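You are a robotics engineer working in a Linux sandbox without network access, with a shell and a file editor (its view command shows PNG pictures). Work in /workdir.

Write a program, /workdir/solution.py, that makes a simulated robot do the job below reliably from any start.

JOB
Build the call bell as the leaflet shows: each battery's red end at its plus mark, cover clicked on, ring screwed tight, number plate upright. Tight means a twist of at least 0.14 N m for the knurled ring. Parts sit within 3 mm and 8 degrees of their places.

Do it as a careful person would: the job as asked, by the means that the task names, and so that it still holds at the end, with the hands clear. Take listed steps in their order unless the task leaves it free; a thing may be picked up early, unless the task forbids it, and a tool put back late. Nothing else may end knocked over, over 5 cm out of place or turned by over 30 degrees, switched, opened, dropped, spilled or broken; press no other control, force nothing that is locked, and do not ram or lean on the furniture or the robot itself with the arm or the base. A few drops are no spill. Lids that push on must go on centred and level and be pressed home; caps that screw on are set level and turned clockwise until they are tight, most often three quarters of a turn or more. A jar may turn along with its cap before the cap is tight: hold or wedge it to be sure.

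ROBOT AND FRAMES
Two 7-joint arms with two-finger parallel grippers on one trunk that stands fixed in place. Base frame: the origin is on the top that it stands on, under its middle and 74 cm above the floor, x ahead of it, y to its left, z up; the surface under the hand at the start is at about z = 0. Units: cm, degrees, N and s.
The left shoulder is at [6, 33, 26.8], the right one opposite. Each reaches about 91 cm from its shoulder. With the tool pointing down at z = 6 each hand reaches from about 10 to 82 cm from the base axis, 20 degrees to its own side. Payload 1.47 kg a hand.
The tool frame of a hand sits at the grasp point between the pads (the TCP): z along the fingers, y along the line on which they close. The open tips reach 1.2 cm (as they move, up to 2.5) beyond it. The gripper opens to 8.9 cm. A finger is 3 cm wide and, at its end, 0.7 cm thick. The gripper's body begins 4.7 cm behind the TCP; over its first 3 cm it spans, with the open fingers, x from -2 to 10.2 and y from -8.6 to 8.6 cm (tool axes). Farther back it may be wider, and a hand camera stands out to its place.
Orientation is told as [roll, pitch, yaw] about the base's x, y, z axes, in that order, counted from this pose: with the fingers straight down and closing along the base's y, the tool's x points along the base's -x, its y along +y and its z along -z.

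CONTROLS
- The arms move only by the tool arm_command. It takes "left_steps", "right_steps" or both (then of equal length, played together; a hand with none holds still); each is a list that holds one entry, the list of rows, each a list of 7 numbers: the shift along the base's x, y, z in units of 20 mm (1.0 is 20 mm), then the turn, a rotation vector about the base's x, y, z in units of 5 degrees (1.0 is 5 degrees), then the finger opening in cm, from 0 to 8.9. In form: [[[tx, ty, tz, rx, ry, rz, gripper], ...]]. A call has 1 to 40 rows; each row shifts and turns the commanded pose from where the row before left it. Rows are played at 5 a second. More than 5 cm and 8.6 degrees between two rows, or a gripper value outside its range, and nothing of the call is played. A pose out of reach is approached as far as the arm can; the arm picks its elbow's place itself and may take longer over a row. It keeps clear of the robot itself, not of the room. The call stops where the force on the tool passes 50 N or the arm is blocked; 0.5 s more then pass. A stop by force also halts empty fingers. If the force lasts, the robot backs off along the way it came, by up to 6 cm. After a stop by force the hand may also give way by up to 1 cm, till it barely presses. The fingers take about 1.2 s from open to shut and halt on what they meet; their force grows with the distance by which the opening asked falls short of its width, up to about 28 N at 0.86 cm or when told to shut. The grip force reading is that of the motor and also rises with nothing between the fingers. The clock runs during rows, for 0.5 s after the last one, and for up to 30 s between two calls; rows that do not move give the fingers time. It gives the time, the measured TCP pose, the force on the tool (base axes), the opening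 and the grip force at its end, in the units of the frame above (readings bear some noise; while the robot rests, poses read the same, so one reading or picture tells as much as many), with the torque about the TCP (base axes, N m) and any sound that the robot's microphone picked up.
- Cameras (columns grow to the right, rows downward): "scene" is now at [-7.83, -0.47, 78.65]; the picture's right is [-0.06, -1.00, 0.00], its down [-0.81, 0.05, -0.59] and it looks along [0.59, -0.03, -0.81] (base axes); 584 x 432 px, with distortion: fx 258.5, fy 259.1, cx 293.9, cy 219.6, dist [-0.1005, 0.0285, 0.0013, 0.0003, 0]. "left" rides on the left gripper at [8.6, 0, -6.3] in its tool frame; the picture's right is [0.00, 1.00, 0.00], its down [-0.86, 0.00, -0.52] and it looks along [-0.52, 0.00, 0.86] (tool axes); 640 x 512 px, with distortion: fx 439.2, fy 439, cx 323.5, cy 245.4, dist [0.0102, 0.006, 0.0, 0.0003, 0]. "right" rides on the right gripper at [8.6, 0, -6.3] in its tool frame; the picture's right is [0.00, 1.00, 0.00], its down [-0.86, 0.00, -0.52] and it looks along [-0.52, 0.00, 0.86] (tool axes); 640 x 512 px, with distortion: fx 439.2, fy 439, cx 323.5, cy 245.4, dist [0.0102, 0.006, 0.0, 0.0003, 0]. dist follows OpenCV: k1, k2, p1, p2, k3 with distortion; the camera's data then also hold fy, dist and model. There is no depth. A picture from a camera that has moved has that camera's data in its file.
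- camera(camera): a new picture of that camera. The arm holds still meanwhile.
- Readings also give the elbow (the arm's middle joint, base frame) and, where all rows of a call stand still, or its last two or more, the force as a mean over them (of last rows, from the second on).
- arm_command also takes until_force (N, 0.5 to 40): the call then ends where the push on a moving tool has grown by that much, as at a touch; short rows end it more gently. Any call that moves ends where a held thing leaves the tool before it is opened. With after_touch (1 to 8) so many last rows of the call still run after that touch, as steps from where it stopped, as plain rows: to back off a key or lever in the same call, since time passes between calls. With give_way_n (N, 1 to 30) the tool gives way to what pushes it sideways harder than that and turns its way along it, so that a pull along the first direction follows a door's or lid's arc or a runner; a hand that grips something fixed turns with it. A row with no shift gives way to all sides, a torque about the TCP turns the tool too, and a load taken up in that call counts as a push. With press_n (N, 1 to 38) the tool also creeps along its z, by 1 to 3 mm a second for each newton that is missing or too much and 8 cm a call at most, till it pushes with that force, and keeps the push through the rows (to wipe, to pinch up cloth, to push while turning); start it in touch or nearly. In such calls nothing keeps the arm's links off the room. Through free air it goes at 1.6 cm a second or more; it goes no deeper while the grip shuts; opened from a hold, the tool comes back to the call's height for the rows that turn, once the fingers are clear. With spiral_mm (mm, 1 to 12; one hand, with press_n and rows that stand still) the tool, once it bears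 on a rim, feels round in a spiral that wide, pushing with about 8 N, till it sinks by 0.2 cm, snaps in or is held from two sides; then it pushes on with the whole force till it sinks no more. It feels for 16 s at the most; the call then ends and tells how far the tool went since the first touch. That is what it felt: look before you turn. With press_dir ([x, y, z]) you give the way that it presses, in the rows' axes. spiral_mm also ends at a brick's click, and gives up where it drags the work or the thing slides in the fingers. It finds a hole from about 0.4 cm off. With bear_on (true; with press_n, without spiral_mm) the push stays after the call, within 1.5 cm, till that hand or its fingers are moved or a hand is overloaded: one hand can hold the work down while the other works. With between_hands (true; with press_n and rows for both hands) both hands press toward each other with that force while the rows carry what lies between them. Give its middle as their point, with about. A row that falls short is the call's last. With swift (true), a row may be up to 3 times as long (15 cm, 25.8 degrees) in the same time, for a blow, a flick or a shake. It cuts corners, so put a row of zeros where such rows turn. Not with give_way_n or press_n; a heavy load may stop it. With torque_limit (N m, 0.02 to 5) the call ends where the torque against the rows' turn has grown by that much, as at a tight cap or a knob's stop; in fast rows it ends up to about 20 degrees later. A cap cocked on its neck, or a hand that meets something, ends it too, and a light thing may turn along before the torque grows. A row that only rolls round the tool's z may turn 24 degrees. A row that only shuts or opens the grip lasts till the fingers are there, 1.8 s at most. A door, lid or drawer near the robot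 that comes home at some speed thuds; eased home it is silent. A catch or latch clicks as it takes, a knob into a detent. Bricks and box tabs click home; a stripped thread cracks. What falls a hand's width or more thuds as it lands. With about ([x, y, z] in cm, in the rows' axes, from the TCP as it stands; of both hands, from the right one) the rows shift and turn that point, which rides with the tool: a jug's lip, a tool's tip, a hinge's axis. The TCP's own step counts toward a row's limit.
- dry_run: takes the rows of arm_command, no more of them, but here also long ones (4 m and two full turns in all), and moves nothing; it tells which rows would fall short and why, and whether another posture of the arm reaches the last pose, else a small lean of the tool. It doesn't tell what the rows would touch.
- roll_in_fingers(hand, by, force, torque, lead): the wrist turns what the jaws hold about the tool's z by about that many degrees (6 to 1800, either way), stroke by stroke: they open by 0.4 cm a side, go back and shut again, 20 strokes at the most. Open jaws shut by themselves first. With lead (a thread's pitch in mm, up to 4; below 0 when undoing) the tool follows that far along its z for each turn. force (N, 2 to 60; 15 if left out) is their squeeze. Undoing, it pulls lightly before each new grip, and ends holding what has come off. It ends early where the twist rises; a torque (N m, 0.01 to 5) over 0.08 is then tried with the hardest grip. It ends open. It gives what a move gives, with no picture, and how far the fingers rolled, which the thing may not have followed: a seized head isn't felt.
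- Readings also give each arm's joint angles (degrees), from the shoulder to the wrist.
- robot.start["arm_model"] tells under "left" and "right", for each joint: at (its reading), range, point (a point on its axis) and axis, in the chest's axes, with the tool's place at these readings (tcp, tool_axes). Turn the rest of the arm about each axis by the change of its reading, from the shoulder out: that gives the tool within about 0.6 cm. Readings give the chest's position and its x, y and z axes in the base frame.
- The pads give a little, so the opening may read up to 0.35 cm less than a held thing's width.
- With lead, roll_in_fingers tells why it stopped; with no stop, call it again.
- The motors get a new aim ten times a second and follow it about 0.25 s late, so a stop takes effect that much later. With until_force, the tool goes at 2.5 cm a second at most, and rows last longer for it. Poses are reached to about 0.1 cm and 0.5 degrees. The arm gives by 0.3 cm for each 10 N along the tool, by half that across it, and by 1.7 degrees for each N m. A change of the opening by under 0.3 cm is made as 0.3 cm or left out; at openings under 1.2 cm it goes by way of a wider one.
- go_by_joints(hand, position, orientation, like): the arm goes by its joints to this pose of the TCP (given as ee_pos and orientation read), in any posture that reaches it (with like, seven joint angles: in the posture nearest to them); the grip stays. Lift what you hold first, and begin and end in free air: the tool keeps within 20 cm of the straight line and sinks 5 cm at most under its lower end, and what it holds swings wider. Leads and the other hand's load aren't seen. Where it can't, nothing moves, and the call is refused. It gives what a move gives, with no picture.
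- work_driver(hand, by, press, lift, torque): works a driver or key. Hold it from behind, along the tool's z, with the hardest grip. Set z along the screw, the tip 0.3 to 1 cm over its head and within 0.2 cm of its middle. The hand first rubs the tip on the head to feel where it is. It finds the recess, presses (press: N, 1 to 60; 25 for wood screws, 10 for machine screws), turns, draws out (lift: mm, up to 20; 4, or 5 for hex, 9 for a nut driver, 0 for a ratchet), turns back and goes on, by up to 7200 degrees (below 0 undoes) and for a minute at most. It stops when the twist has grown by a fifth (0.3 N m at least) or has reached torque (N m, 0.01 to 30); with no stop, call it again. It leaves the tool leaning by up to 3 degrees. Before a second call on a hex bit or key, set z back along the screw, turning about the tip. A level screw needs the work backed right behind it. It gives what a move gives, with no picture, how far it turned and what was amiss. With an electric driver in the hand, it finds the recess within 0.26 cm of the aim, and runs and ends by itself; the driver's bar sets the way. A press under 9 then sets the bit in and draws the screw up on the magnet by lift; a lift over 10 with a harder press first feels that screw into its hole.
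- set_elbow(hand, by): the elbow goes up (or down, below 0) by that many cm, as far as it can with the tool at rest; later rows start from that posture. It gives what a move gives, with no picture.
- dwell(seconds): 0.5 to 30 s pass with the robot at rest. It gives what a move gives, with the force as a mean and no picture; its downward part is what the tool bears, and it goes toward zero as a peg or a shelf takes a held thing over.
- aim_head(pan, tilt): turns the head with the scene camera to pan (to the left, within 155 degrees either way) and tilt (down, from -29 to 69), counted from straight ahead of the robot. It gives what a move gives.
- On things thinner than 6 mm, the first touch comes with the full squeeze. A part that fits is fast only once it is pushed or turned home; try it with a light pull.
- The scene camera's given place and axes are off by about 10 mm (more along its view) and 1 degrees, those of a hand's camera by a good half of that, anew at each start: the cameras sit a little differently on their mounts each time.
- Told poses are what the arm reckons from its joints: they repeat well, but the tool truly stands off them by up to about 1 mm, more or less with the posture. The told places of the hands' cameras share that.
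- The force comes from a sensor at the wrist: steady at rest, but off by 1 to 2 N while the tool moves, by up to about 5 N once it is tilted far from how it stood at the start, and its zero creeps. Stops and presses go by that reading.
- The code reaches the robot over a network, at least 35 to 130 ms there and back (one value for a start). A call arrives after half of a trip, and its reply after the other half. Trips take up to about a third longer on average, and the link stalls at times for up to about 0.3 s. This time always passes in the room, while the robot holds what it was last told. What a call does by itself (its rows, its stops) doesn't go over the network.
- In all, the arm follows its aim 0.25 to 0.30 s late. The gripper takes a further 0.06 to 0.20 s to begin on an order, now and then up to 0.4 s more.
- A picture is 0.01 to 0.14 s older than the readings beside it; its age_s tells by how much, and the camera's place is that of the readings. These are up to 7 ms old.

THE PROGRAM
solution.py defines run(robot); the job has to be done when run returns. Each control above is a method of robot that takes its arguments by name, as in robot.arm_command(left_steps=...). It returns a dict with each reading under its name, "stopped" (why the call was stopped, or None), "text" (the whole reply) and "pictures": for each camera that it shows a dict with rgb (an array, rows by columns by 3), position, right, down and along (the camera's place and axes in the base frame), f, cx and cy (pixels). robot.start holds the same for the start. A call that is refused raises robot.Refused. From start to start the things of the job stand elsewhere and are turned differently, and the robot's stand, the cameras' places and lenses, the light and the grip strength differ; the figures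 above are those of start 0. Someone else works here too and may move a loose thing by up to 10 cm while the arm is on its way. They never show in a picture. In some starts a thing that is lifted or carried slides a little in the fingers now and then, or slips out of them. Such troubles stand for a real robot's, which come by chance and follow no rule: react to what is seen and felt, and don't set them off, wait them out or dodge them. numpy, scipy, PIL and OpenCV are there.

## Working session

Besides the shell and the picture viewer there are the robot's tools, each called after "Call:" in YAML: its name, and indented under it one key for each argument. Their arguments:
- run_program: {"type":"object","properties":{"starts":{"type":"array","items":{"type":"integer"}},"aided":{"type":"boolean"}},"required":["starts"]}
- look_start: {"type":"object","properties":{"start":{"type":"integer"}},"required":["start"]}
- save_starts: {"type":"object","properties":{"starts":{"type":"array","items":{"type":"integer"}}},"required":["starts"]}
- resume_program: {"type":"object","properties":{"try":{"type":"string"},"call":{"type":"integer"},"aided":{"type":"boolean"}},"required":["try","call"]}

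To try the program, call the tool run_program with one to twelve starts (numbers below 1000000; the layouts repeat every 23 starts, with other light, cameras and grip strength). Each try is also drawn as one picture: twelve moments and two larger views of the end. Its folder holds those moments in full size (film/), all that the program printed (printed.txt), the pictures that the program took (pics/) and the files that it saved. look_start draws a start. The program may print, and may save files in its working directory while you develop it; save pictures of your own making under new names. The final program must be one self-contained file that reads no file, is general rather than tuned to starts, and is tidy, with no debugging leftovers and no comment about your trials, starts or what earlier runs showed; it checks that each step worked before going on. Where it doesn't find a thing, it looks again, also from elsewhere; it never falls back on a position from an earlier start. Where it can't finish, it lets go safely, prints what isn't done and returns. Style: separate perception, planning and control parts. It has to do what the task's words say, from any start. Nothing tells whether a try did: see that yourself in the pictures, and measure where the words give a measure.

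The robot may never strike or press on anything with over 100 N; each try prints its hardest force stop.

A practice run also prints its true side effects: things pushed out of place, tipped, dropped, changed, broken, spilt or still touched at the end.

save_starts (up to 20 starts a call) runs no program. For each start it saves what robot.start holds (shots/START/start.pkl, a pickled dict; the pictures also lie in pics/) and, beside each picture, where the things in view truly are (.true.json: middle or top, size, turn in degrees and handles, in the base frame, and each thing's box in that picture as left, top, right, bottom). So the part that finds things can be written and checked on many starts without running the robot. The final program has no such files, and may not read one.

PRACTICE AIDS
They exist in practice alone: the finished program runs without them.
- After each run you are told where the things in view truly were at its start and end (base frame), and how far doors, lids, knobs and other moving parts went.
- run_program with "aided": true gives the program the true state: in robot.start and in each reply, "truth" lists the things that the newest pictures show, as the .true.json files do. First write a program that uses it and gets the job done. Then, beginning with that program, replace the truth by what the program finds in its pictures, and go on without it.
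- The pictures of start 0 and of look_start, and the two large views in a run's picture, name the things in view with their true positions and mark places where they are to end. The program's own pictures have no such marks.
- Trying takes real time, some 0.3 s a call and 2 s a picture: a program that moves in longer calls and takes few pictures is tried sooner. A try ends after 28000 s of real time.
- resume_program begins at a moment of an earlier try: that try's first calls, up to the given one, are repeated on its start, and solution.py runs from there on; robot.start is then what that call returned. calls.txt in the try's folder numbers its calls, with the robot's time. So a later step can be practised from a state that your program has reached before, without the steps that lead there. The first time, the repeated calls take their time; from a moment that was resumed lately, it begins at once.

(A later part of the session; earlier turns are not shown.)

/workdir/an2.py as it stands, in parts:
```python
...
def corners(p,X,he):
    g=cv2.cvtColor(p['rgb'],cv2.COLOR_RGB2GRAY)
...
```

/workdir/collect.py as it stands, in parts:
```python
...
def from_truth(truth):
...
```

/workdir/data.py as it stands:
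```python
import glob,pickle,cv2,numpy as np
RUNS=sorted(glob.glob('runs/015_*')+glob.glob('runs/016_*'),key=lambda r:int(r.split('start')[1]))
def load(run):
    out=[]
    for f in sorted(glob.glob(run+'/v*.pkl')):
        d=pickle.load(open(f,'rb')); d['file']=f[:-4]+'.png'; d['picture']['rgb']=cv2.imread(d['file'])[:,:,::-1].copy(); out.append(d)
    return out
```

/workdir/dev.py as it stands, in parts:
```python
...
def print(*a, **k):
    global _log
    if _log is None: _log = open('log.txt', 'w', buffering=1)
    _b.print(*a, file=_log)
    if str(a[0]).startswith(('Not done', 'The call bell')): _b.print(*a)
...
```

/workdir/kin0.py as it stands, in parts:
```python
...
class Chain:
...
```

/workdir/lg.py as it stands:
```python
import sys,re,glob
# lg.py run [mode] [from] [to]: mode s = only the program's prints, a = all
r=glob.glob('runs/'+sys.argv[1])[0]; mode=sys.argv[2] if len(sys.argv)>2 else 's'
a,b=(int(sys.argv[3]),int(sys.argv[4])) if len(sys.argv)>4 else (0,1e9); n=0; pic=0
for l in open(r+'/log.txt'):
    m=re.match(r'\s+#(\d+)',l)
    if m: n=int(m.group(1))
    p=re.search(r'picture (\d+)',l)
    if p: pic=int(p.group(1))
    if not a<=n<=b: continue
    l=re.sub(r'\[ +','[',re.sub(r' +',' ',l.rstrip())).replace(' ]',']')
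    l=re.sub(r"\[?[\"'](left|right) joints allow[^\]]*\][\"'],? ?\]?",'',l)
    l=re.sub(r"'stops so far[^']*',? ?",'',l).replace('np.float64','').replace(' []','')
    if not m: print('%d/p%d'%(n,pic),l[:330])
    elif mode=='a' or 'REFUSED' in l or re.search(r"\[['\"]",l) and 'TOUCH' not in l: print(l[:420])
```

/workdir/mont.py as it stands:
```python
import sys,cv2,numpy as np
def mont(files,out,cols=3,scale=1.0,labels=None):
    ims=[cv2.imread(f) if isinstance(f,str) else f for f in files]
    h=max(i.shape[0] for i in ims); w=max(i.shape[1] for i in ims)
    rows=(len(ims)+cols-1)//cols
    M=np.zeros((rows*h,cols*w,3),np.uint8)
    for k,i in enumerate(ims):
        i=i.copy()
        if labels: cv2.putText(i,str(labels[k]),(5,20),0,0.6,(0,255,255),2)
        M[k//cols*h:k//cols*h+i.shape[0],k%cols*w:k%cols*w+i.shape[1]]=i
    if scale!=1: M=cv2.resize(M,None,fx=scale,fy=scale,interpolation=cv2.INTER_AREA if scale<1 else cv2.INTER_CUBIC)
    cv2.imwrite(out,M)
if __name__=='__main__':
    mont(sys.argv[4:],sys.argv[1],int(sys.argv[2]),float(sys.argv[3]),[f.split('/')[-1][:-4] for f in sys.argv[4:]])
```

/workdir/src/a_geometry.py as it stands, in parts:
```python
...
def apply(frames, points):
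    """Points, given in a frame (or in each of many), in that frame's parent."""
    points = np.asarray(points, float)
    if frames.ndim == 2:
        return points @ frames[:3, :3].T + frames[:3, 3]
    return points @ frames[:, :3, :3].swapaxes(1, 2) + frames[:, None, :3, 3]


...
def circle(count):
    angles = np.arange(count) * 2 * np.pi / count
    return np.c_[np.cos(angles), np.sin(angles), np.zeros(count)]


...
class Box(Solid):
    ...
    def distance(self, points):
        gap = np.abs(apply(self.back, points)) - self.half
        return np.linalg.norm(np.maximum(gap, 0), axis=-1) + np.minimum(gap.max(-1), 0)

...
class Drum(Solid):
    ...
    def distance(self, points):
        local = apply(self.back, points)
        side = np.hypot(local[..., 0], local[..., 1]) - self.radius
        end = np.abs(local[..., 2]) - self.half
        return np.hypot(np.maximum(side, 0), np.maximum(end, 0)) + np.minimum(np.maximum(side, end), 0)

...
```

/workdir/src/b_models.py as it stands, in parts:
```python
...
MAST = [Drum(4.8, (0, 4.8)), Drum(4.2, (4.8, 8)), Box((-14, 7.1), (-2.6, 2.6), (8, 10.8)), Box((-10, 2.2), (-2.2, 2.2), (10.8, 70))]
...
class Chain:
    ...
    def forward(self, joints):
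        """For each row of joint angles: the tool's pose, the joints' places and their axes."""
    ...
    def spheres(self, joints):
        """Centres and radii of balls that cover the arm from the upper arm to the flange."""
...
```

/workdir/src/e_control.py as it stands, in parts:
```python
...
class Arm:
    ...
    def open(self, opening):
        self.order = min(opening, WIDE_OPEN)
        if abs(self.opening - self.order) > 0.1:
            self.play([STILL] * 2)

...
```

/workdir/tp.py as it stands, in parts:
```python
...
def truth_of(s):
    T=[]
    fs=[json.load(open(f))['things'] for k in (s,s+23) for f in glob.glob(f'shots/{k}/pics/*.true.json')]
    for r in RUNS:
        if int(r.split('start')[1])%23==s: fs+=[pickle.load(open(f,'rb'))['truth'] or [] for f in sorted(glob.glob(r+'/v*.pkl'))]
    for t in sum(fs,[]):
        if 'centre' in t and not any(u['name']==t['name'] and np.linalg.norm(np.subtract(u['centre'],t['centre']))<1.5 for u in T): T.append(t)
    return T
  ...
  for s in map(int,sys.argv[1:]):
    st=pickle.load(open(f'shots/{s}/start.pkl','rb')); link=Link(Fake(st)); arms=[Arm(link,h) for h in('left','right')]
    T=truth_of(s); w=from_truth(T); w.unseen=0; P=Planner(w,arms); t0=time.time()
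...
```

View /workdir/start0/pics/000_scene.png

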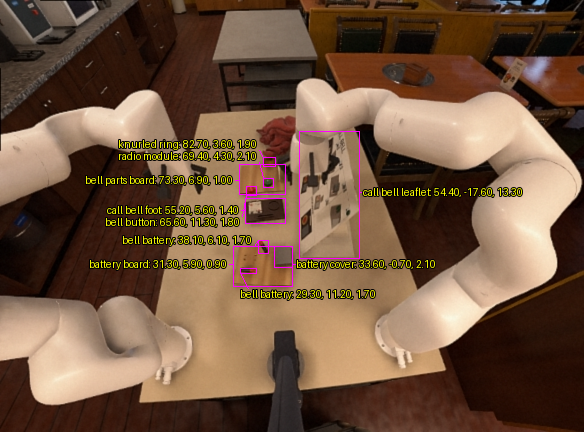

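```bash
cd /workdir && grep -h REFUSED runs/02*/log.txt runs/019*/log.txt | sed -E 's/.*REFUSED //; s/\[.*//' | sort | uniq -c | sort -rn | cut -c1-260; grep -h -o "row [0-9]*: [^)]*)" runs/02*/log.txt runs/019*/log.txt | sed -E 's/row [0-9]*: //; s/[0-9.]+/N/g' | sort | uniq -c; python lg.py 021_start9 a 25 42 | cut -c1-260
```

```text
    195 it found no way there; nothing moved 
      4 the arm is stretched; short by N cm and N degrees)
    146 the arm would meet the other arm; short by N cm and N degrees)
      2 the arm would meet the robot's body; short by N cm and N degrees)
 #25 picture 10 left cpu 0.0
25/p10 calibrate [0.89 0.63 0.73 0.87 0.66] [0.56 -0.39 1.33 0.13 -0.58 0.06] [46.21 12.59 -0.] -172.98434168162288
25/p10 stock [('leaflet', [45.6, -10.6, 13.3], -171, 0.63), ('foot', [46.2, 12.6, 1.3], -173, 0.0), ('battery board', [23.5, 12.9, 0.5], 180, 0.74), ('parts board', [65.9, 17.6, 1.0], -177, 0.71), ('battery', [19.9, 15.0, 1.7], 4, 0.84), ('battery', [28.3, 14.
 #26 t58 cpu10.5 go l [22.03, 12.95, 12.96] [0.0, -12.8, 134.8] F [-0.5, 0.3, 0.4] Mz 0.0 w 8.88 q [49, -24, 2, 156, 2, 61, 4] dq 1
 #27 picture 11 left cpu 0.0
 #28 t60 cpu0.3 go l [18.42, 12.52, 12.89] [0.0, -12.9, 59.9] F [-0.4, 0.3, 0.1] Mz -0.03 w 8.88 q [66, -33, 1, 163, -11, 58, -46] dq 1
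 #29 picture 12 left cpu 0.0
29/p12  level 0.83 0.88 tilt 9.0
29/p12 locate battery [19.84 15.06 1.74] yaw 2.4 tilt 0.0 [0.78 0.77]
29/p12  refit battery board [0.91 0.73] [-0.12 0.03 0.01 -0. -0. -0.11]
29/p12  board [23.4 12.97 0.48] 179.6314084095683
29/p12  misfit 23.94 -0.66 85.4
29/p12  misfit 21.30 -0.66 94.6
29/p12 plans [('left', (8.6), 1.8), ('left', (9.6), 3.0), ('left', (10.5), 5.4), ('left', (10.8), 4.2)]
 #30 t69 cpu7.2 ar l [18.43, 12.51, 12.89] [0.0, -12.9, 60.1] F [-0.3, 0.5, 0.1] Mz -0.02 w 2.31
 #31 t72 cpu0.2 go l [13.57, -7.3, 17.27] [17.9, 34.2, 118.4] F [-0.4, 0.3, 0.0] Mz 0.05 w 2.31 q [84, -21, 3, 161, 63, 4, -42] dq 0
 #32 t74 cpu0.0 go l [17.08, 15.01, 13.6] [0.2, 33.9, -177.7] F [-0.3, 0.1, 0.4] Mz -0.03 w 2.31 q [95, -9, 12, 159, 139, -50, -39] dq 5
 #33 t75 cpu0.0 go l [17.15, 14.98, 9.55] [0.0, 34.1, -177.6] F [0.1, 0.2, 0.3] Mz -0.03 w 2.31 q [95, 0, 15, 161, 132, -44, -25] dq 8
 #34 picture 13 left cpu 0.0
34/p13  check battery 0.97 [0.01 -0.06 -0. -0. 0.03 0.41]
 #35 t77 cpu0.0 ar l [18.92, 14.96, 6.91] [-0.1, 34.1, -177.1] F [-0.1, 0.0, 0.1] Mz -0.02 w 2.31 {'until_force': 12}
 #36 t80 cpu0.0 ar l [18.92, 14.93, 4.19] [0.0, 33.6, -177.5] F [-0.6, 0.0, 0.4] Mz -0.03 w 2.31 {'until_force': 5}
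 #37 t82 cpu0.0 ar l [18.91, 14.92, 4.19] [0.0, 33.6, -177.5] F [-0.5, 0.0, 0.4] Mz -0.02 w 1.39
 #38 picture 14 left cpu 0.0
38/p14  imprint battery 0.66 271 96
38/p14  true-est [0.13 -0.04 -0.03]
 #39 t83 cpu0.1 ar l [18.86, 15.0, 6.89] [-0.1, 34.1, -177.1] F [-0.5, -0.3, -0.1] Mz 0.0 w 1.39
39/p14  placing 1.4
39/p14 battery: there is no clear way for the left arm
39/p14  placing 1.4
39/p14 battery: there is no clear way for the left arm
39/p14  placing 1.4
39/p14 battery: there is no clear way for the left arm
39/p14 battery: there is no clear way for the left arm
39/p14 battery: there is no clear way for the left arm
39/p14 battery: there is no clear way for the left arm
39/p14 battery: there is no clear way for the left arm
39/p14 battery: there is no clear way for the left arm
39/p14 battery: there is no clear way for the left arm
39/p14 battery: there is no clear way for the left arm
39/p14 battery: there is no clear way for the left arm
39/p14 battery: there is no clear way for the left arm
39/p14 Not done: battery, battery, cover, module, button, ring, plate (the battery could not be fitted)
 #40 t103 cpu17.6 ar l [18.88, 14.95, 4.14] [-0.1, 34.2, -177.1] F [-0.1, 0.6, 0.8] Mz -0.04 w 1.35 {'until_force': 4.5} ['stopped in row 9 (left hand): TOUCHt']
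 #41 t104 cpu0.0 ar l [18.87, 14.94, 4.14] [-0.1, 34.1, -177.1] F [-0.1, 0.3, 0.2] Mz -0.05 w 1.95
 #42 t106 cpu0.0 ar l [18.87, 14.96, 7.4] [-0.1, 34.1, -177.1] F [-0.1, 0.3, 0.3] Mz -0.06 w 1.95
```

```bash
cd /workdir && cat > t6.py <<'E'
from lab import *
import re
# every go_by_joints: accepted or refused, with the other arm's posture
def goes(pattern):
  for r in sorted(glob.glob(pattern)):
    st=pickle.load(open(r+'/start.pkl','rb')); ch={h[0]:Chain(st,h) for h in('left','right')}; q={h[0]:np.array(st[h+'_joint angles']) for h in('left','right')}; seen=set(); fresh={'l':True,'r':True}
    for l in open(r+'/log.txt'):
        p=re.search(r'picture (\d+)',l)
        if p:
            f=r+'/v%03d.pkl'%int(p.group(1))
            d=pickle.load(open(f,'rb'))['last']; q={h[0]:np.array(d[h+'_joint angles']) for h in('left','right')}; fresh={'l':True,'r':True}; continue
        m=re.search(r'#(\d+) .* ar (.) ',l)
        if m: fresh[m.group(2)]=False; continue
        m=re.search(r'#(\d+) .* go (.) .* q (\[.*?\]) dq (\d+)',l); ok=True
        if m: h=m.group(2); g=np.array(eval(m.group(3)),float); dq=int(m.group(4))
        elif 'REFUSED' in l:
            m=re.search(r'#(\d+) .*\[(.*)\] \[(.*)\]',l); g=np.array(m.group(3).split(),float); p=np.array(m.group(2).split(),float); ok=False; dq=0
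            h=min('lr',key=lambda h:np.linalg.norm(ch[h].forward(g)[0][0][:3,3]-p))
            key=tuple(g.round())+tuple((q[h]/5).round())
            if key in seen: continue
            seen.add(key)
        else: continue
        yield dict(run=r[5:],n=int(m.group(1)),h=h,ok=ok,a=q[h],b=g,o=q['r' if h=='l' else 'l'],ch=ch,dq=dq,fresh=fresh[h],why=l.split('REFUSED')[-1][:60] if not ok else '')
        if ok: q[h]=g; fresh[h]=True
def armgap(ch,h,qs,o):
    c,rad=ch[h].spheres(qs); oc,orad=ch['r' if h=='l' else 'l'].spheres(o)
    D=np.linalg.norm(c[:,:,None]-oc[0],axis=-1)-rad[:,None]-orad
    return D
if __name__=='__main__':
  G=[g for p in sys.argv[1:] for g in goes('runs/'+p)]
  for g in G:
    path=np.linspace(g['a'],g['b'],25); D=armgap(g['ch'],g['h'],path,g['o']); c,rad=g['ch'][g['h']].spheres(path); gap=np.min([s.distance(c) for s in MAST],0)-rad
    if not g['ok'] or D.min()<9 or g['dq']>8:
        print(g['run'],g['n'],g['h'],'ok ' if g['ok'] else 'REF','' if g['fresh'] else '~','arm %.0f %.0f %.0f'%(D[0].min(),D.min(),D[-1].min()),tuple(int(i) for i in np.unravel_index(D.argmin(),D.shape)[1:]),'mast %.0f %.0f %.0f'%(gap[0].min(),gap.min(),gap[-1].min()),'dq',g['dq'],g['a'].astype(int).tolist(),g['b'].astype(int).tolist())
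E
python t6.py '019_*' '021_*' > /tmp/t6.txt; wc -l /tmp/t6.txt; grep -c REF /tmp/t6.txt; cut -c1-170 /tmp/t6.txt | tr -d ',' | head -90
```

```text
269 /tmp/t6.txt
117
019_start0 30 l ok  ~ arm 34 22 22 (9 0) mast 21 14 14 dq 9 [28 -14 3 148 15 52 51] [46 0 9 140 -18 61 151]
019_start0 413 r REF  arm 23 23 40 (1 1) mast 10 9 25 dq 0 [-61 -31 -1 113 0 97 26] [8 -80 -4 141 14 93 -34]
019_start0 417 l ok   arm 24 22 31 (1 1) mast 10 7 13 dq 45 [-60 -31 -2 113 -1 97 27] [-23 -74 -3 134 33 128 -95]
019_start0 499 r ok   arm 24 24 37 (1 1) mast 10 10 21 dq 177 [-60 -30 -2 113 -1 97 27] [-3 -50 -4 125 -159 -84 131]
019_start0 505 l ok   arm 24 22 31 (1 1) mast 10 7 13 dq 45 [-59 -31 -2 113 -1 97 27] [-23 -74 -3 134 33 128 -95]
019_start0 697 r ok   arm 24 24 37 (1 1) mast 10 10 22 dq 177 [-59 -31 -2 113 -1 97 27] [-2 -49 -3 125 -159 -84 131]
019_start0 703 l ok   arm 24 22 31 (1 1) mast 10 7 13 dq 45 [-59 -31 -2 113 -1 97 27] [-23 -74 -3 134 33 128 -95]
019_start1 287 l ok   arm 37 35 35 (2 1) mast 23 21 21 dq 9 [7 11 2 118 18 53 -106] [13 -1 8 137 -9 32 -152]
019_start10 90 r REF ~ arm 28 2 2 (9 0) mast 17 3 3 dq 0 [43 46 1 61 2 85 13] [78 20 0 114 2 39 162]
019_start10 91 r REF ~ arm 28 0 0 (9 0) mast 17 3 3 dq 0 [43 46 1 61 2 85 13] [80 25 0 105 -1 51 164]
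019_start10 92 r ok  ~ arm 28 3 3 (9 0) mast 17 4 4 dq 2 [43 46 1 61 2 85 13] [76 19 2 117 1 39 -17]
019_start10 102 r ok   arm 3 3 31 (9 0) mast 4 4 19 dq 1 [76 20 3 117 0 37 -16] [39 58 4 54 15 87 -139]
019_start10 131 r ok   arm 28 7 7 (9 0) mast 17 5 5 dq 4 [43 47 0 60 8 81 41] [71 8 4 124 -1 61 1]
019_start10 133 r ok   arm 7 7 17 (9 0) mast 5 5 10 dq 0 [71 7 4 124 0 61 0] [65 -1 0 136 15 52 55]
019_start14 33 r ok   arm 36 19 19 (8 2) mast 22 14 14 dq 12 [-2 -14 -1 105 2 82 4] [46 3 12 97 4 66 -18]
019_start14 34 r REF  arm 19 10 10 (9 2) mast 14 8 8 dq 0 [46 3 12 97 4 66 -18] [70 15 0 100 1 48 -5]
019_start14 37 r REF  arm 11 1 1 (9 0) mast 8 4 4 dq 0 [69 16 -1 99 7 50 -25] [78 25 -1 101 -14 47 -108]
019_start14 42 r ok   arm 16 5 5 (7 0) mast 11 3 3 dq 3 [61 9 1 114 11 47 130] [75 57 -4 46 -2 91 162]
019_start14 44 r REF  arm 5 2 2 (8 0) mast 3 2 2 dq 0 [74 57 -3 46 -1 91 162] [77 50 0 53 -8 85 -41]
019_start14 45 r ok   arm 5 4 4 (7 0) mast 3 3 3 dq 4 [74 57 -3 46 -1 91 162] [74 58 4 40 -9 93 -28]
019_start14 48 r ok  ~ arm 4 4 13 (7 0) mast 3 3 9 dq 0 [74 58 3 40 -9 92 -28] [63 -4 4 127 31 50 96]
019_start14 49 r ok   arm 13 6 6 (9 0) mast 9 0 0 dq 1 [63 -4 4 127 31 50 96] [77 13 8 129 40 26 97]
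019_start14 57 r ok  ~ arm 6 1 1 (9 0) mast 0 0 1 dq 0 [76 13 7 129 40 26 97] [83 10 1 124 16 38 117]
019_start14 59 r REF  arm 1 1 7 (9 0) mast 1 1 5 dq 0 [83 10 0 124 15 38 117] [73 4 1 119 17 53 -85]
019_start14 60 r ok   arm 1 1 12 (9 0) mast 1 1 9 dq 1 [83 10 0 124 15 38 117] [65 4 2 109 16 70 -104]
019_start14 61 r REF  arm 12 1 1 (9 0) mast 9 2 2 dq 0 [65 4 2 109 16 70 -104] [79 16 1 114 19 49 -96]
019_start14 62 r REF  arm 12 0 0 (9 0) mast 9 2 2 dq 0 [65 4 2 109 16 70 -104] [80 16 1 114 16 49 85]
019_start14 64 r ok   arm 13 12 12 (10 0) mast 2 -0 -0 dq 9 [70 -2 9 141 52 26 -86] [72 3 12 140 58 20 -89]
019_start14 89 r ok  ~ arm 18 9 9 (8 0) mast 10 5 5 dq 2 [58 50 4 71 25 61 -106] [71 44 -2 68 2 68 -96]
019_start14 91 r ok   arm 9 9 9 (8 0) mast 5 5 6 dq 1 [71 43 -2 68 1 68 -96] [70 45 -1 66 1 69 9]
019_start14 106 r REF  arm 16 1 1 (9 0) mast 9 2 2 dq 0 [62 47 1 62 12 73 73] [79 8 1 113 13 63 59]
019_start14 107 r REF  arm 16 3 4 (10 0) mast 9 3 3 dq 0 [62 47 1 62 12 73 73] [79 3 1 121 14 58 72]
019_start14 111 r REF  arm 13 1 1 (9 0) mast 3 2 2 dq 0 [69 0 9 141 50 39 -111] [79 8 1 113 13 63 59]
019_start14 112 r ok   arm 13 3 3 (9 0) mast 3 2 2 dq 9 [69 0 9 141 50 39 -111] [70 3 11 121 14 59 73]
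019_start14 115 r ok  ~ arm 4 4 9 (9 0) mast 3 3 4 dq 5 [69 3 10 121 14 58 73] [70 15 9 126 42 53 -128]
019_start14 123 r ok   arm 9 9 9 (9 0) mast 3 3 5 dq 0 [72 16 7 126 44 51 -128] [70 12 6 125 41 57 -127]
019_start14 124 r REF  arm 9 5 5 (9 0) mast 5 5 5 dq 0 [70 12 6 125 41 57 -127] [76 31 -4 90 -35 67 113]
019_start14 140 r ok  ~ arm 9 9 30 (9 0) mast 5 5 19 dq 11 [70 12 6 125 41 57 -127] [46 -4 -4 106 42 51 -130]
019_start2 21 l ok   arm 26 2 2 (9 0) mast 13 1 1 dq 6 [56 -62 2 170 7 60 159] [79 9 5 126 -19 72 154]
019_start2 23 l ok   arm 2 2 21 (9 0) mast 1 1 14 dq 4 [78 8 4 126 -19 71 154] [61 -5 -4 134 6 62 24]
019_start2 27 r ok   arm 24 24 36 (1 1) mast 9 9 21 dq 177 [-62 -31 -1 113 0 97 26] [-3 -49 -3 125 -159 -84 131]
019_start2 36 r ok   arm 24 8 8 (9 0) mast 16 6 6 dq 4 [47 -6 3 128 13 63 58] [69 8 4 124 -6 63 166]
019_start2 38 r ok   arm 8 4 4 (9 0) mast 7 2 2 dq 18 [68 7 3 123 -5 63 165] [62 0 18 130 -13 58 -47]
019_start2 40 r ok   arm 4 4 30 (9 0) mast 2 2 15 dq 2 [62 0 18 130 -12 58 -47] [-27 -35 -3 169 14 73 -156]
019_start2 48 l ok   arm 36 8 8 (11 2) mast 22 8 8 dq 0 [4 -13 0 99 10 86 42] [68 5 2 85 21 74 58]
019_start2 49 l ok   arm 8 8 8 (11 2) mast 8 5 5 dq 0 [68 5 2 85 21 74 58] [69 50 3 67 21 75 58]
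019_start2 59 l ok   arm 9 9 11 (7 0) mast 5 5 7 dq 0 [68 49 4 70 20 71 58] [66 45 4 74 21 73 56]
019_start2 72 l ok  ~ arm 19 14 14 (9 0) mast 11 8 8 dq 9 [57 8 5 136 11 59 17] [59 -4 9 136 3 61 6]
019_start2 90 l ok   arm 14 6 6 (9 0) mast 6 2 2 dq 3 [71 -30 0 151 -14 51 -117] [77 0 3 135 0 44 -115]
019_start2 92 l ok   arm 6 5 5 (9 0) mast 2 2 2 dq 5 [77 0 3 135 0 44 -114] [75 1 5 134 0 44 -10]
019_start2 95 l ok  ~ arm 6 6 18 (9 0) mast 2 2 7 dq 0 [74 1 5 134 0 44 -10] [68 1 3 145 46 33 -107]
019_start2 119 l ok   arm 13 7 7 (9 0) mast 8 0 0 dq 3 [60 -1 8 133 6 62 -160] [80 -7 3 140 -12 55 -44]
019_start2 122 l ok  ~ arm 7 7 15 (9 0) mast -0 -0 5 dq 1 [80 -7 3 140 -12 55 -44] [75 -10 -1 153 -1 36 -31]
019_start2 135 l ok   arm 15 9 9 (9 0) mast 9 8 8 dq 0 [63 -4 3 136 9 58 31] [70 14 0 120 -4 31 13]
019_start2 194 l REF  arm 23 23 25 (8 1) mast 8 8 13 dq 0 [71 -14 -4 156 166 -44 -126] [56 -12 0 151 95 8 -43]
019_start2 195 l REF  arm 23 23 25 (8 1) mast 8 8 13 dq 0 [71 -14 -4 156 166 -44 -126] [58 -12 -1 151 94 8 -42]
019_start2 197 l REF  arm 23 18 18 (8 0) mast 8 8 11 dq 0 [71 -14 -4 156 166 -44 -126] [65 2 -1 133 81 15 -66]
019_start8 139 l ok  ~ arm 32 28 28 (7 1) mast 20 17 17 dq 9 [35 -3 1 138 17 48 70] [37 -1 10 142 0 38 150]
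021_start1 143 l ok   arm 29 24 24 (9 0) mast 19 16 16 dq 10 [38 0 4 132 0 46 -17] [42 -2 9 137 -18 44 -85]
021_start11 38 l ok   arm 23 23 23 (9 0) mast 10 10 10 dq 34 [58 -23 3 164 -21 44 116] [58 -23 3 164 -21 44 116]
021_start14 42 l REF  arm 22 19 34 (9 1) mast 3 -0 20 dq 0 [116 -37 1 169 -34 68 132] [-9 -37 0 169 46 50 -111]
021_start14 101 r ok   arm 37 14 14 (8 2) mast 22 11 11 dq 13 [1 -14 -1 105 1 81 8] [52 4 13 96 2 65 -11]
021_start14 102 r REF  arm 14 5 5 (10 0) mast 11 5 5 dq 0 [52 4 13 96 2 65 -11] [75 17 0 98 0 49 0]
021_start14 104 r ok  ~ arm 14 7 7 (11 0) mast 11 4 4 dq 17 [52 4 13 96 2 65 -11] [58 0 18 130 -1 18 2]
021_start14 106 r ok   arm 7 7 10 (10 0) mast 5 5 6 dq 2 [57 0 17 130 -1 18 1] [67 47 4 64 8 77 52]
021_start14 110 r ok   arm 14 9 9 (8 0) mast 10 8 8 dq 2 [64 14 1 107 13 51 118] [68 23 4 108 11 37 -41]
021_start14 112 r ok   arm 8 8 10 (9 0) mast 7 7 8 dq 0 [68 23 4 108 10 36 -40] [66 18 4 110 11 40 -43]
021_start14 113 r REF  arm 10 1 1 (9 0) mast 8 4 4 dq 0 [66 18 4 110 11 40 -43] [78 16 0 112 -6 37 -157]
021_start14 115 r REF ~ arm 10 5 5 (8 0) mast 8 6 6 dq 0 [66 18 4 110 11 40 -43] [74 26 0 89 0 64 -135]
021_start14 117 r REF ~ arm 10 3 3 (9 1) mast 8 3 3 dq 0 [66 18 4 110 11 40 -43] [80 2 0 120 -6 45 -156]
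021_start14 119 r REF ~ arm 10 2 2 (8 0) mast 8 4 4 dq 0 [66 18 4 110 11 40 -43] [76 35 0 78 0 65 -43]
021_start14 121 r REF ~ arm 10 9 10 (8 0) mast 8 6 6 dq 0 [66 18 4 110 11 40 -43] [68 56 0 43 7 89 38]
021_start14 124 r REF ~ arm 10 3 3 (8 0) mast 8 4 4 dq 0 [66 18 4 110 11 40 -43] [75 36 0 77 0 66 0]
021_start14 126 r REF ~ arm 10 6 6 (10 0) mast 8 6 6 dq 0 [66 18 4 110 11 40 -43] [73 17 0 97 5 50 -18]
021_start14 128 r REF ~ arm 10 7 7 (11 0) mast 8 6 6 dq 0 [66 18 4 110 11 40 -43] [71 19 0 95 9 53 -37]
021_start14 130 r REF ~ arm 10 5 5 (10 0) mast 8 5 5 dq 0 [66 18 4 110 11 40 -43] [75 17 0 98 0 49 0]
021_start14 132 r REF ~ arm 10 8 8 (8 2) mast 8 7 7 dq 0 [66 18 4 110 11 40 -43] [70 21 1 91 12 57 -54]
021_start14 134 r ok  ~ arm 10 7 7 (11 0) mast 8 4 4 dq 1 [66 18 4 110 11 40 -43] [77 0 -1 131 -1 18 1]
021_start14 136 r ok   arm 7 6 10 (9 0) mast 5 5 6 dq 1 [76 0 -1 130 -1 18 1] [67 46 3 64 9 77 52]
021_start14 140 r ok   arm 13 8 8 (9 0) mast 10 7 7 dq 3 [64 14 1 107 13 51 118] [68 23 5 108 10 37 -41]
021_start14 142 r ok   arm 8 8 10 (9 0) mast 8 8 8 dq 0 [67 23 4 108 10 36 -41] [65 18 5 110 11 40 -44]
021_start14 181 r REF  arm 12 4 4 (9 0) mast 8 5 5 dq 0 [63 42 4 72 13 63 -89] [75 29 0 95 -4 42 -161]
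021_start14 183 r REF ~ arm 12 2 2 (9 0) mast 8 4 4 dq 0 [63 42 4 72 13 63 -89] [77 30 -1 93 -8 45 -142]
021_start14 186 r REF  arm 12 0 0 (9 0) mast 9 3 3 dq 0 [62 35 6 80 10 62 -100] [79 33 -1 88 -11 49 -124]
021_start14 191 r REF ~ arm 12 6 6 (7 0) mast 7 4 4 dq 0 [66 56 1 47 11 81 65] [73 48 0 69 0 62 58]
021_start14 198 r ok  ~ arm 12 5 5 (8 0) mast 7 4 4 dq 0 [66 56 1 47 11 81 65] [73 46 1 64 -1 70 59]
021_start14 200 r ok   arm 6 6 10 (8 0) mast 4 4 7 dq 0 [72 46 1 64 0 69 58] [68 34 1 88 12 51 122]
021_start14 202 r ok   arm 10 5 6 (9 0) mast 7 3 3 dq 0 [68 33 0 87 12 50 121] [78 1 0 132 0 47 78]
021_start14 204 r ok   arm 6 6 14 (9 0) mast 3 3 4 dq 2 [77 0 0 132 0 46 78] [72 -10 3 148 14 31 139]
021_start14 207 r ok  ~ arm 14 6 6 (9 0) mast 4 3 3 dq 6 [71 -9 3 147 13 31 138] [72 6 7 134 -1 40 153]
```

```bash
cd /workdir && sed -n 1,40p collect.py && cat > t7.py <<'E'
from tp import *
tiles=[]
for s in range(23):
    st=pickle.load(open(f'shots/{s}/start.pkl','rb')); T=truth_of(s); w=from_truth(T)
    im=np.full((330,330,3),255,np.uint8); k=2.9
    px=lambda p:np.int32(np.c_[165-(np.atleast_2d(p)[:,1]-5)*k,300-np.atleast_2d(p)[:,0]*k])
    for h in('left','right'):
        c=Chain(st,h); cv2.circle(im,tuple(int(v) for v in px(c.shoulder)[0]),int(6.4*k),(0,0,0),1)
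    for m in MAST: cv2.polylines(im,[cv2.convexHull(px(m.corners()))],True,(0,0,0))
    col=dict(battery=(0,0,255),cover=(120,120,120),module=(0,160,0),button=(200,0,200),ring=(0,170,220),plate=(255,0,0),foot=(0,0,0))
    for t in w.things:
        for so in t.shape.solids: cv2.polylines(im,[cv2.convexHull(px(apply(t.frame,so.corners())))],True,col.get(t.kind,(150,190,200)))
    cv2.putText(im,str(s),(5,22),0,.8,(0,0,0),2); cv2.rectangle(im,(0,0),(329,329),(0,0,0)); tiles.append(im)
tiles.append(im*0)
cv2.imwrite('v/lay.png',np.vstack([np.hstack(tiles[i:i+6]) for i in range(0,24,6)]))
E
python t7.py
```

```text
NAMES={'call bell foot':'foot','bell battery':'battery','battery cover':'cover','radio module':'module','bell button':'button','knurled ring':'ring','table number plate':'plate','battery board':'battery board','bell parts board':'parts board','call bell leaflet':'leaflet'}
def from_truth(truth):
    w=World()
    for t in truth:
        if t['name'] in NAMES:
            k=NAMES[t['name']]; c=t['centre']
            f=standing(c[0],c[1],c[2]-t['size'][2]/2,t['yaw'])
            if k=='battery': f=standing(*c,t['yaw']+90)@shift(z=-.7)
            w.things.append(Thing(k,f))
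        elif 'shirt' in t['name']:
            c=np.array(t['centre']); P=grid(np.arange(-12,13,2),np.arange(-12,13,2),np.arange(0,12,2))
            w.cloth=cKDTree(P[np.hypot(P[:,0],P[:,1])+P[:,2]*.7<12]+[c[0],c[1],0])
    return w
def run(robot):
    link=Link(robot); arms=[Arm(link,h) for h in('left','right')]; L,R=arms
    for a in arms: a.line(shift(z=max(0,38-a.tool[2,3]))@a.tool,12)
    for a,s in((R,-1),(L,1)):
        q,ok=a.chain.postures(np.array([hand_pose((28,36*s,38),90*s)])); a.go(q[0])
    link.call('aim_head',pan=10,tilt=60)
    robot.tag='scene'; o=link.call('camera',camera='scene'); T=list(o['truth'])
    w=from_truth(T); P=Planner(w,arms)
    def go(a,qs):
        for q in qs[:4]:
            r=P.route(a,q)
            if r is None: print('no route'); continue
            try:
                for s in r: a.go(s)
                return True
            except Trouble as e: print(e)
        print('FAILED')
    def shot(a,tag):
        robot.tag=tag; o=link.call('camera',camera=a.hand)
        for t in o['truth']:
            if not any(u['name']==t['name'] and np.linalg.norm(np.subtract(u['centre'],t['centre']))<1 for u in T): T.append(t); print('NEW',t['name'],t['centre'])
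        P.world=from_truth(T)
        return o['pictures'][a.hand]['position']
    for a,x,y in [(L,38,36),(L,24,8),(L,46,10),(L,68,10)]:
        if go(a,P.viewpoints(a,np.array([x,y,0.]),52,tilts=(0,10,20))): shot(a,'survey')
    def visit(a,t,n,d):
        eyes=[]
```

View /workdir/v/lay.png

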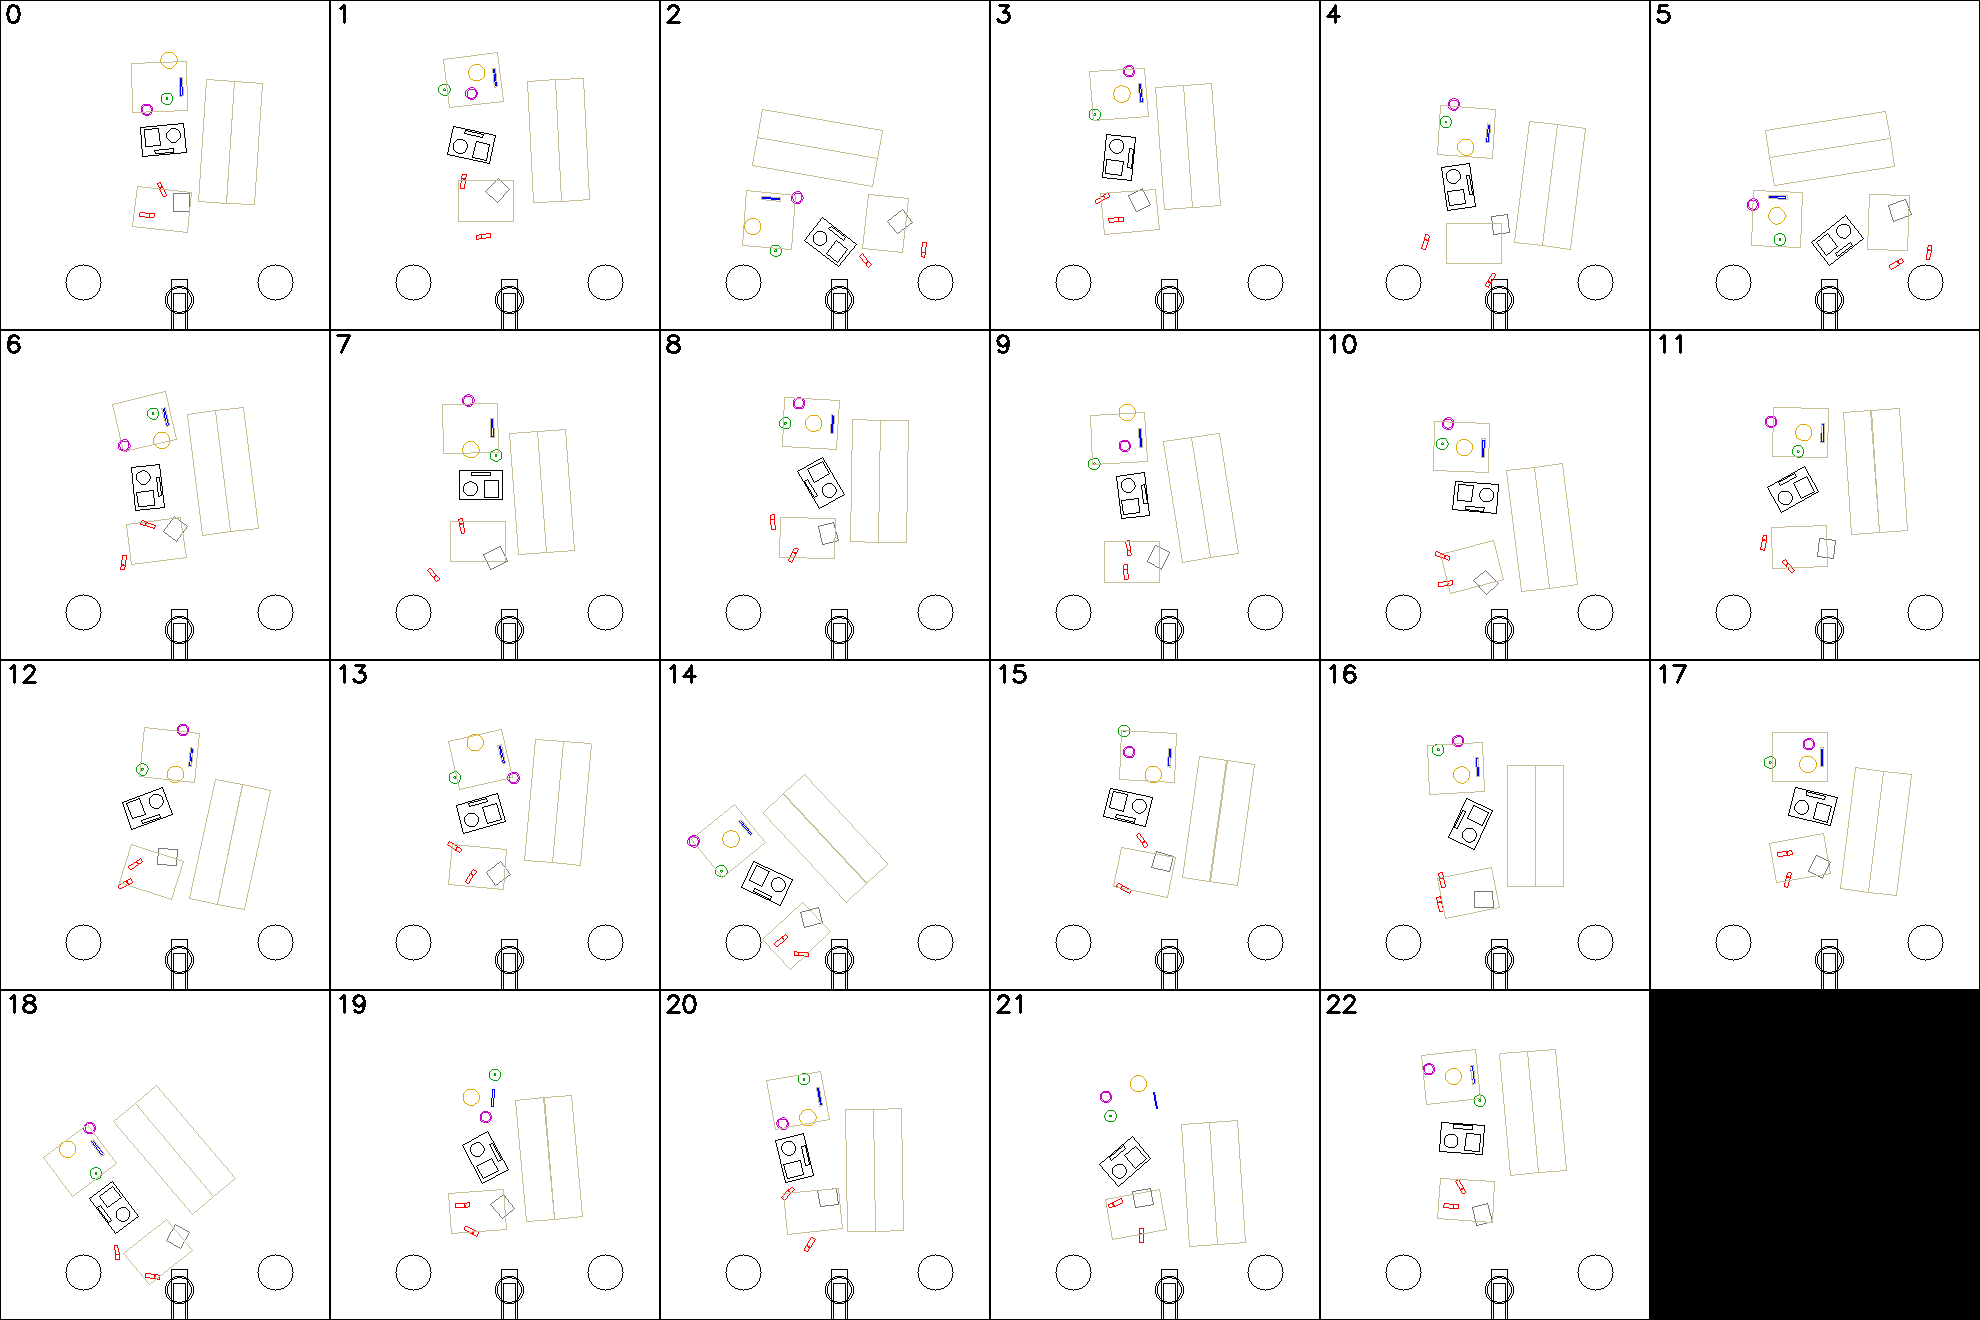

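```bash
cd /workdir && cat runs/021_start1/printed.txt | cut -c1-600; python lg.py 021_start11 s 26 125 | cut -c1-200 | grep -v misfit | head -90
```

```text
The call bell is built.
28/p12  level 0.79 0.94 tilt 2.6
28/p12 locate battery [22.06 14.04 1.48] yaw 40.3 tilt 1.1 [0.83 0.73]
28/p12  refit battery board [0.54 0.51] [0.06 -0.15 0. -0. 0. 0.22]
28/p12  board [28.54 10.1 0.48] -177.7004823856789
28/p12 plans [('left', (14.5), 4.4), ('left', (14.7), 5.4), ('right', (16.6), 4.4), ('right', (17.7), 5.4)]
31/p13  check battery 0.86 [-0.03 0.12 0. -0.04 0.05 -0.48]
35/p14  imprint battery 0.74 275 100
35/p14  true-est [-0.02 -0.06 0.2]
36/p14  placing 3.1
 #38 t77 cpu0.0 go l [23.29, 11.7, 9.48] [-0.1, 15.7, -140.3] F [-0.1, -0.7, 0.1] Mz 0.03 w 0.0 q [58, -23, 3, 164, -21, 44, 116] dq 34 ['stopped (left hand): the held thing left the tool; the command
38/p14 battery: the battery slipped out of the fingers
42/p16  level 0.20 0.48 tilt 53.4
42/p16 locate battery [24.11 13.14 0.4] yaw 10.7 tilt 1.4 [0. 0.]
42/p16 again battery [([26.1, 4.9, 1.7], 0.75)]
46/p18  level 0.48 0.83 tilt 1.6
46/p18 locate battery [26.05 4.9 1.44] yaw 11.5 tilt 1.6 [0.8 0.69]
46/p18  refit battery board [0.48 0.67] [0.24 0.08 -0. -0.01 -0. 0.05]
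46/p18  board [28.78 10.17 0.48] -177.65153198726335
46/p18 plans
46/p18 battery: there is no way to get hold of it
50/p20  level 0.62 0.88 tilt 10.9
50/p20 locate battery [25.99 4.91 1.45] yaw 11.4 tilt 1.0 [0.7 0.75]
50/p20  refit battery board [0.65 0.28] [-0.06 -0.03 -0.01 -0.01 -0.01 0.41]
50/p20  board [28.72 10.14 0.48] -177.2429552564631
50/p20 plans
50/p20 battery: there is no way to get hold of it
54/p22  level 0.54 0.86 tilt 7.4
54/p22 locate battery [26. 4.91 1.45] yaw 11.5 tilt 1.0 [0.74 0.71]
54/p22  refit battery board [0.31 0.62] [0.02 0.01 -0.01 -0.01 -0.01 -0.01]
54/p22  board [28.74 10.15 0.48] -177.25110428922994
54/p22 plans
54/p22 battery: there is no way to get hold of it
58/p24  level 0.54 0.87 tilt 17.5
58/p24 locate battery [25.99 4.91 1.45] yaw 11.3 tilt 0.6 [0.68 0.73]
58/p24  refit battery board [0.63 0.34] [0. -0.01 -0.01 -0.01 -0.01 -0.03]
58/p24  board [28.75 10.14 0.48] -177.28469043428467
58/p24 plans
58/p24 battery: there is no way to get hold of it
62/p26  level 0.62 0.95 tilt 10.1
62/p26 locate battery [26.03 4.9 1.48] yaw 11.3 tilt 0.8 [0.76 0.7]
62/p26  refit battery board [0.35 0.66] [0.02 0. -0.01 -0.01 -0.01 0.07]
62/p26  board [28.77 10.14 0.48] -177.21876966552955
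62/p26 plans
62/p26 battery: there is no way to get hold of it
66/p28  level 0.74 0.70 tilt 2.6
66/p28 locate battery [26.13 4.77 1.71] yaw 10.8 tilt 0.0 [0.8 0.56]
66/p28  refit battery board [0.56 0.53] [-0.09 0.14 -0.01 -0.01 0. -0.34]
66/p28  board [28.68 10.28 0.48] -177.56376809266817
66/p28 plans [('left', (12.3), 2.0), ('left', (13.1), 3.2), ('left', (13.4), 2.0), ('left', (13.6), 4.0)]
69/p29  check battery 0.91 [0.05 -0.03 -0. 0. -0.02 -0.09]
73/p30  imprint battery 0.71 297 209
73/p30  true-est [-0.29 0.2 -0.03]
74/p30  placing 2.6
77/p31  load battery [0.73 0.67 0.74 0.75 0.75] change [-0.38 -0.03 0.37 0.16 2.13 0.23] score 0.75
77/p31  true-est [-0.21 -0.34 0.31]
77/p31  foot [0.83 0.78] change [0.08 0. -0. 0.11 0.09 -0.04]
80/p32  load battery [0.93] change [0. 0. 0. -0. 0. 0.] score 0.93
80/p32  true-est [-0.21 -0.37 0.37]
80/p32  foot [0.82 0.77] change [0.01 0.04 -0.02 0.2 0.21 0.01]
81/p32  first touch 0.53
 #82 t154 cpu0.0 ar l [48.78, 9.75, 5.02] [-0.2, -1.7, 124.0] F [4.2, 4.8, 7.6] Mz -0.06 w 5.01 {'press_n': 18, 'press_dir': [0.0, 0.0, -1.0], 'spiral_mm': 2.5} ['the left tool went since the first to
83/p32  after spiral 0.53
89/p34  refit foot [0.73 0.44] [-0.18 -0.09 -0.01 -0.01 0.01 -0.84]
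89/p34  level 0.82 0.87 tilt 10.2
89/p34 locate battery [48.56 9.96 2.41] yaw 29.3 tilt 0.0 [0.79 0.7]
93/p34  touch 0.37
94/p34  pressed 0.04
100/p36  refit foot [0.62 0.71] [-0.08 0.01 -0.01 0.01 -0.02 0.15]
100/p36 locate battery [48.58 9.88 2.26] yaw 27.3 tilt 0.3 [0.77 0.79]
104/p38  level 0.76 0.81 tilt 19.5
104/p38 locate battery [30.41 22.63 0.7] yaw 169.2 tilt 0.0 [0.62 0.81]
104/p38  refit battery board [0.83 0.89] [0.08 -0.01 -0. -0. 0. -0.23]
104/p38  board [28.75 10.27 0.48] -177.79478650182594
104/p38 plans [('left', (6.5), 1.5), ('left', (6.9), 2.0), ('right', (7.4), 0.0), ('left', (7.5), 2.5)]
107/p39  check battery 0.89 [0.14 0.11 -0. -0.05 -0.26 0.31]
112/p40  imprint battery 0.72 381 206
112/p40  true-est [-0.7 -0.05 0.]
 #113 t207 cpu0.1 ar l [30.66, 22.74, 5.83] [-0.1, -24.9, 169.9] F [-0.1, 0.1, -0.3] Mz 0.01 w 0.0 ['stopped in row 4 (left hand): the held thing left the tool; the commanded pose is now the measured 
113/p40 battery: the battery slipped out of the fingers
117/p42  level 0.96 0.96 tilt 4.4
117/p42 locate battery [30.24 22.87 0.54] yaw 169.1 tilt 0.0 [0.77 0.82]
117/p42  refit battery board [0.46 0.52] [-0.09 -0.04 -0.02 -0.02 -0.01 0.14]
117/p42  board [28.67 10.23 0.48] -177.65258139454565
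117/p42 plans
117/p42 battery: there is no way to get hold of it
121/p44  level 0.85 0.89 tilt 8.5
121/p44 locate battery [30.28 22.87 0.56] yaw 169.2 tilt 0.0 [0.77 0.75]
121/p44  refit battery board [0.8 0.38] [-0. 0.01 -0. -0. -0.01 -0.69]
121/p44  board [28.66 10.24 0.48] -178.34548445895882
121/p44 plans
```

```bash
cd /workdir && grep -H "^calibrate" runs/021*/log.txt | cut -c6-200 | sed -E 's/ +/ /g'; for s in 0 1 2 5 8 11 14 16; do echo -n "$s: "; grep -A1 "imprint" runs/021_start$s/log.txt | grep -v '^--' | sed -E 's/ +/ /g; s/ imprint ([a-z]{3})[a-z]* .*/\1/; s/ true-est //' | tr '\n' ' '; echo; done
```

```text
021_start0/log.txt:calibrate [0.92 0.63 0.9 0.87 0.71] [-0.42 0.36 0.97 -0.3 0.35 -0.59] [55.18 5.63 -0. ] 94.9783490960341
021_start1/log.txt:calibrate [0.88 0.84 0.86 0.88 0.82] [ 0.29 -0.07 -0.04 -0.55 0.17 0.12] [53.39 13.01 0. ] -101.47729610046022
021_start11/log.txt:calibrate [0.96 0.45 0.72 0.89 0.81] [-0.25 -0.22 0.18 -0.19 0.48 0.8 ] [48.65 12.61 -0. ] -60.8297972136456
021_start14/log.txt:calibrate [0.96 0.79 0.85 0.88 0.68] [-0.38 0.37 -0.99 -0.3 -0.2 -0.36] [26.32 24.9 0. ] 65.37097359951849
021_start14/log.txt:calibrate [0.89 0.64 0.71 0.92 0.74] [-0.3 -0.42 1.06 0.06 0.27 -0.41] [21.64 27.17 0. ] 63.706983570502146
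021_start16/log.txt:calibrate [0.86 0.69 0.88 0.9 0.82] [-0.06 -0.75 0.27 -0.29 0.2 -0.24] [46.96 9.97 0. ] -24.363303265830787
021_start16/log.txt:calibrate [0.93 0.8 0.82 0.9 0.74] [-0.25 0.34 -0.87 -0.63 0.69 0.2 ] [46.97 9.96 0. ] -24.348999433526018
021_start2/log.txt:calibrate [0.96 0.85 0.79 0.97 0.89] [ 0.4 -0.04 -0.04 0.28 -0.79 0.61] [19.91 3.13 -0. ] -128.44504674632702
021_start2/log.txt:calibrate [0.94 0.96 0.91 0.57 0.76] [ 0.05 -0.74 0.5 -0.7 -0.6 0.28] [19.89 3.12 -0. ] -128.48220480428608
021_start5/log.txt:calibrate [0.69 0.61 0.79 0.96 0.56] [ 0.18 0.33 -0.51 -0.58 -0.11 0.47] [20.45 -2.72 0. ] 128.36891546921302
021_start8/log.txt:calibrate [0.96 0.81 0.93 0.87 0.76] [ 0.26 0.42 0.86 -0.8 -0.24 0.53] [50.67 6.43 0. ] 29.336577160972958
021_start9/log.txt:calibrate [0.89 0.63 0.73 0.87 0.66] [ 0.56 -0.39 1.33 0.13 -0.58 0.06] [46.21 12.59 -0. ] -172.98434168162288
0: bat [0.01 0.04 0. ] bat [-0.03 -0.08 0.06] cov [ 0. -0.01 0.06] mod [0. 0.01 0.14] but [ 0.03 -0.05 0.09] rin [-0.02 -0.08 0.03] rin [-0.01 0.11 0.02] rin [0.01 0.28 0. ] rin [-0.08 0.05 0.05] rin [-0. 0.02 0.02] pla [-0. 0.03 0.08] pla [-0.05 0.24 0.15] pla [ 0.03 -0.02 0.1 ] 
1: bat [-0.04 0.1 0.05] bat [-0.02 0.19 0.03] bat [0.04 0.05 0.13] bat [0.12 0.03 0.14] cov [0.06 0.08 0.13] mod [ 0.07 -0.01 -0.01] but [-0.05 -0.01 0.15] rin [-0.08 0.1 0.12] rin [-0.16 -0. 0.16] pla [-0.1 0.04 0.01] 
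2: bat [-0.04 -0.01 0.07] bat [-0.12 -0.03 -0.05] bat [-0.06 0.02 -0.01] cov [-0.05 -0.06 0.06] mod [-0.03 -0.05 0.05] but [-0.05 -0.09 0.11] but [-0.17 0.08 0.19] rin [ 0.09 -0.02 0.06] pla [-0.03 0.01 0.01] 
5: bat [-0.33 0.03 0.07] bat [-0.21 0.19 0.06] bat [0.13 0.11 0.13] cov [-0.11 0.17 0.16] mod [0.06 0.07 0.28] but [-0.06 -0.14 0.15] but [-0.22 0.07 0.22] rin [-0.15 0.11 0.11] pla [-0.03 0.09 0.38] 
8: bat [-0.02 0.02 0.01] bat [ 0.13 -0.05 -0. ] cov [-0.07 0.03 0.01] mod [0.01 0.02 0.07] but [-0.04 0.03 0.12] rin [-0.01 0.03 0.08] pla [0.05 0.01 0.03] pla [ 0.07 -0.04 0.09] 
11: bat [-0.02 -0.06 0.2 ] bat [-0.29 0.2 -0.03] bat [-0.7 -0.05 0. ] 
14: bat [-0.04 0.01 -0.04] bat [-0.02 0.03 0.06] bat [ 0.03 -0.08 0.02] cov [-0.04 -0.05 0.03] mod [0.07 0.05 0.11] but [-0.03 -0.02 0.12] rin [0. 0.03 0.04] 
16: bat [0.12 0. 0.07] 
```

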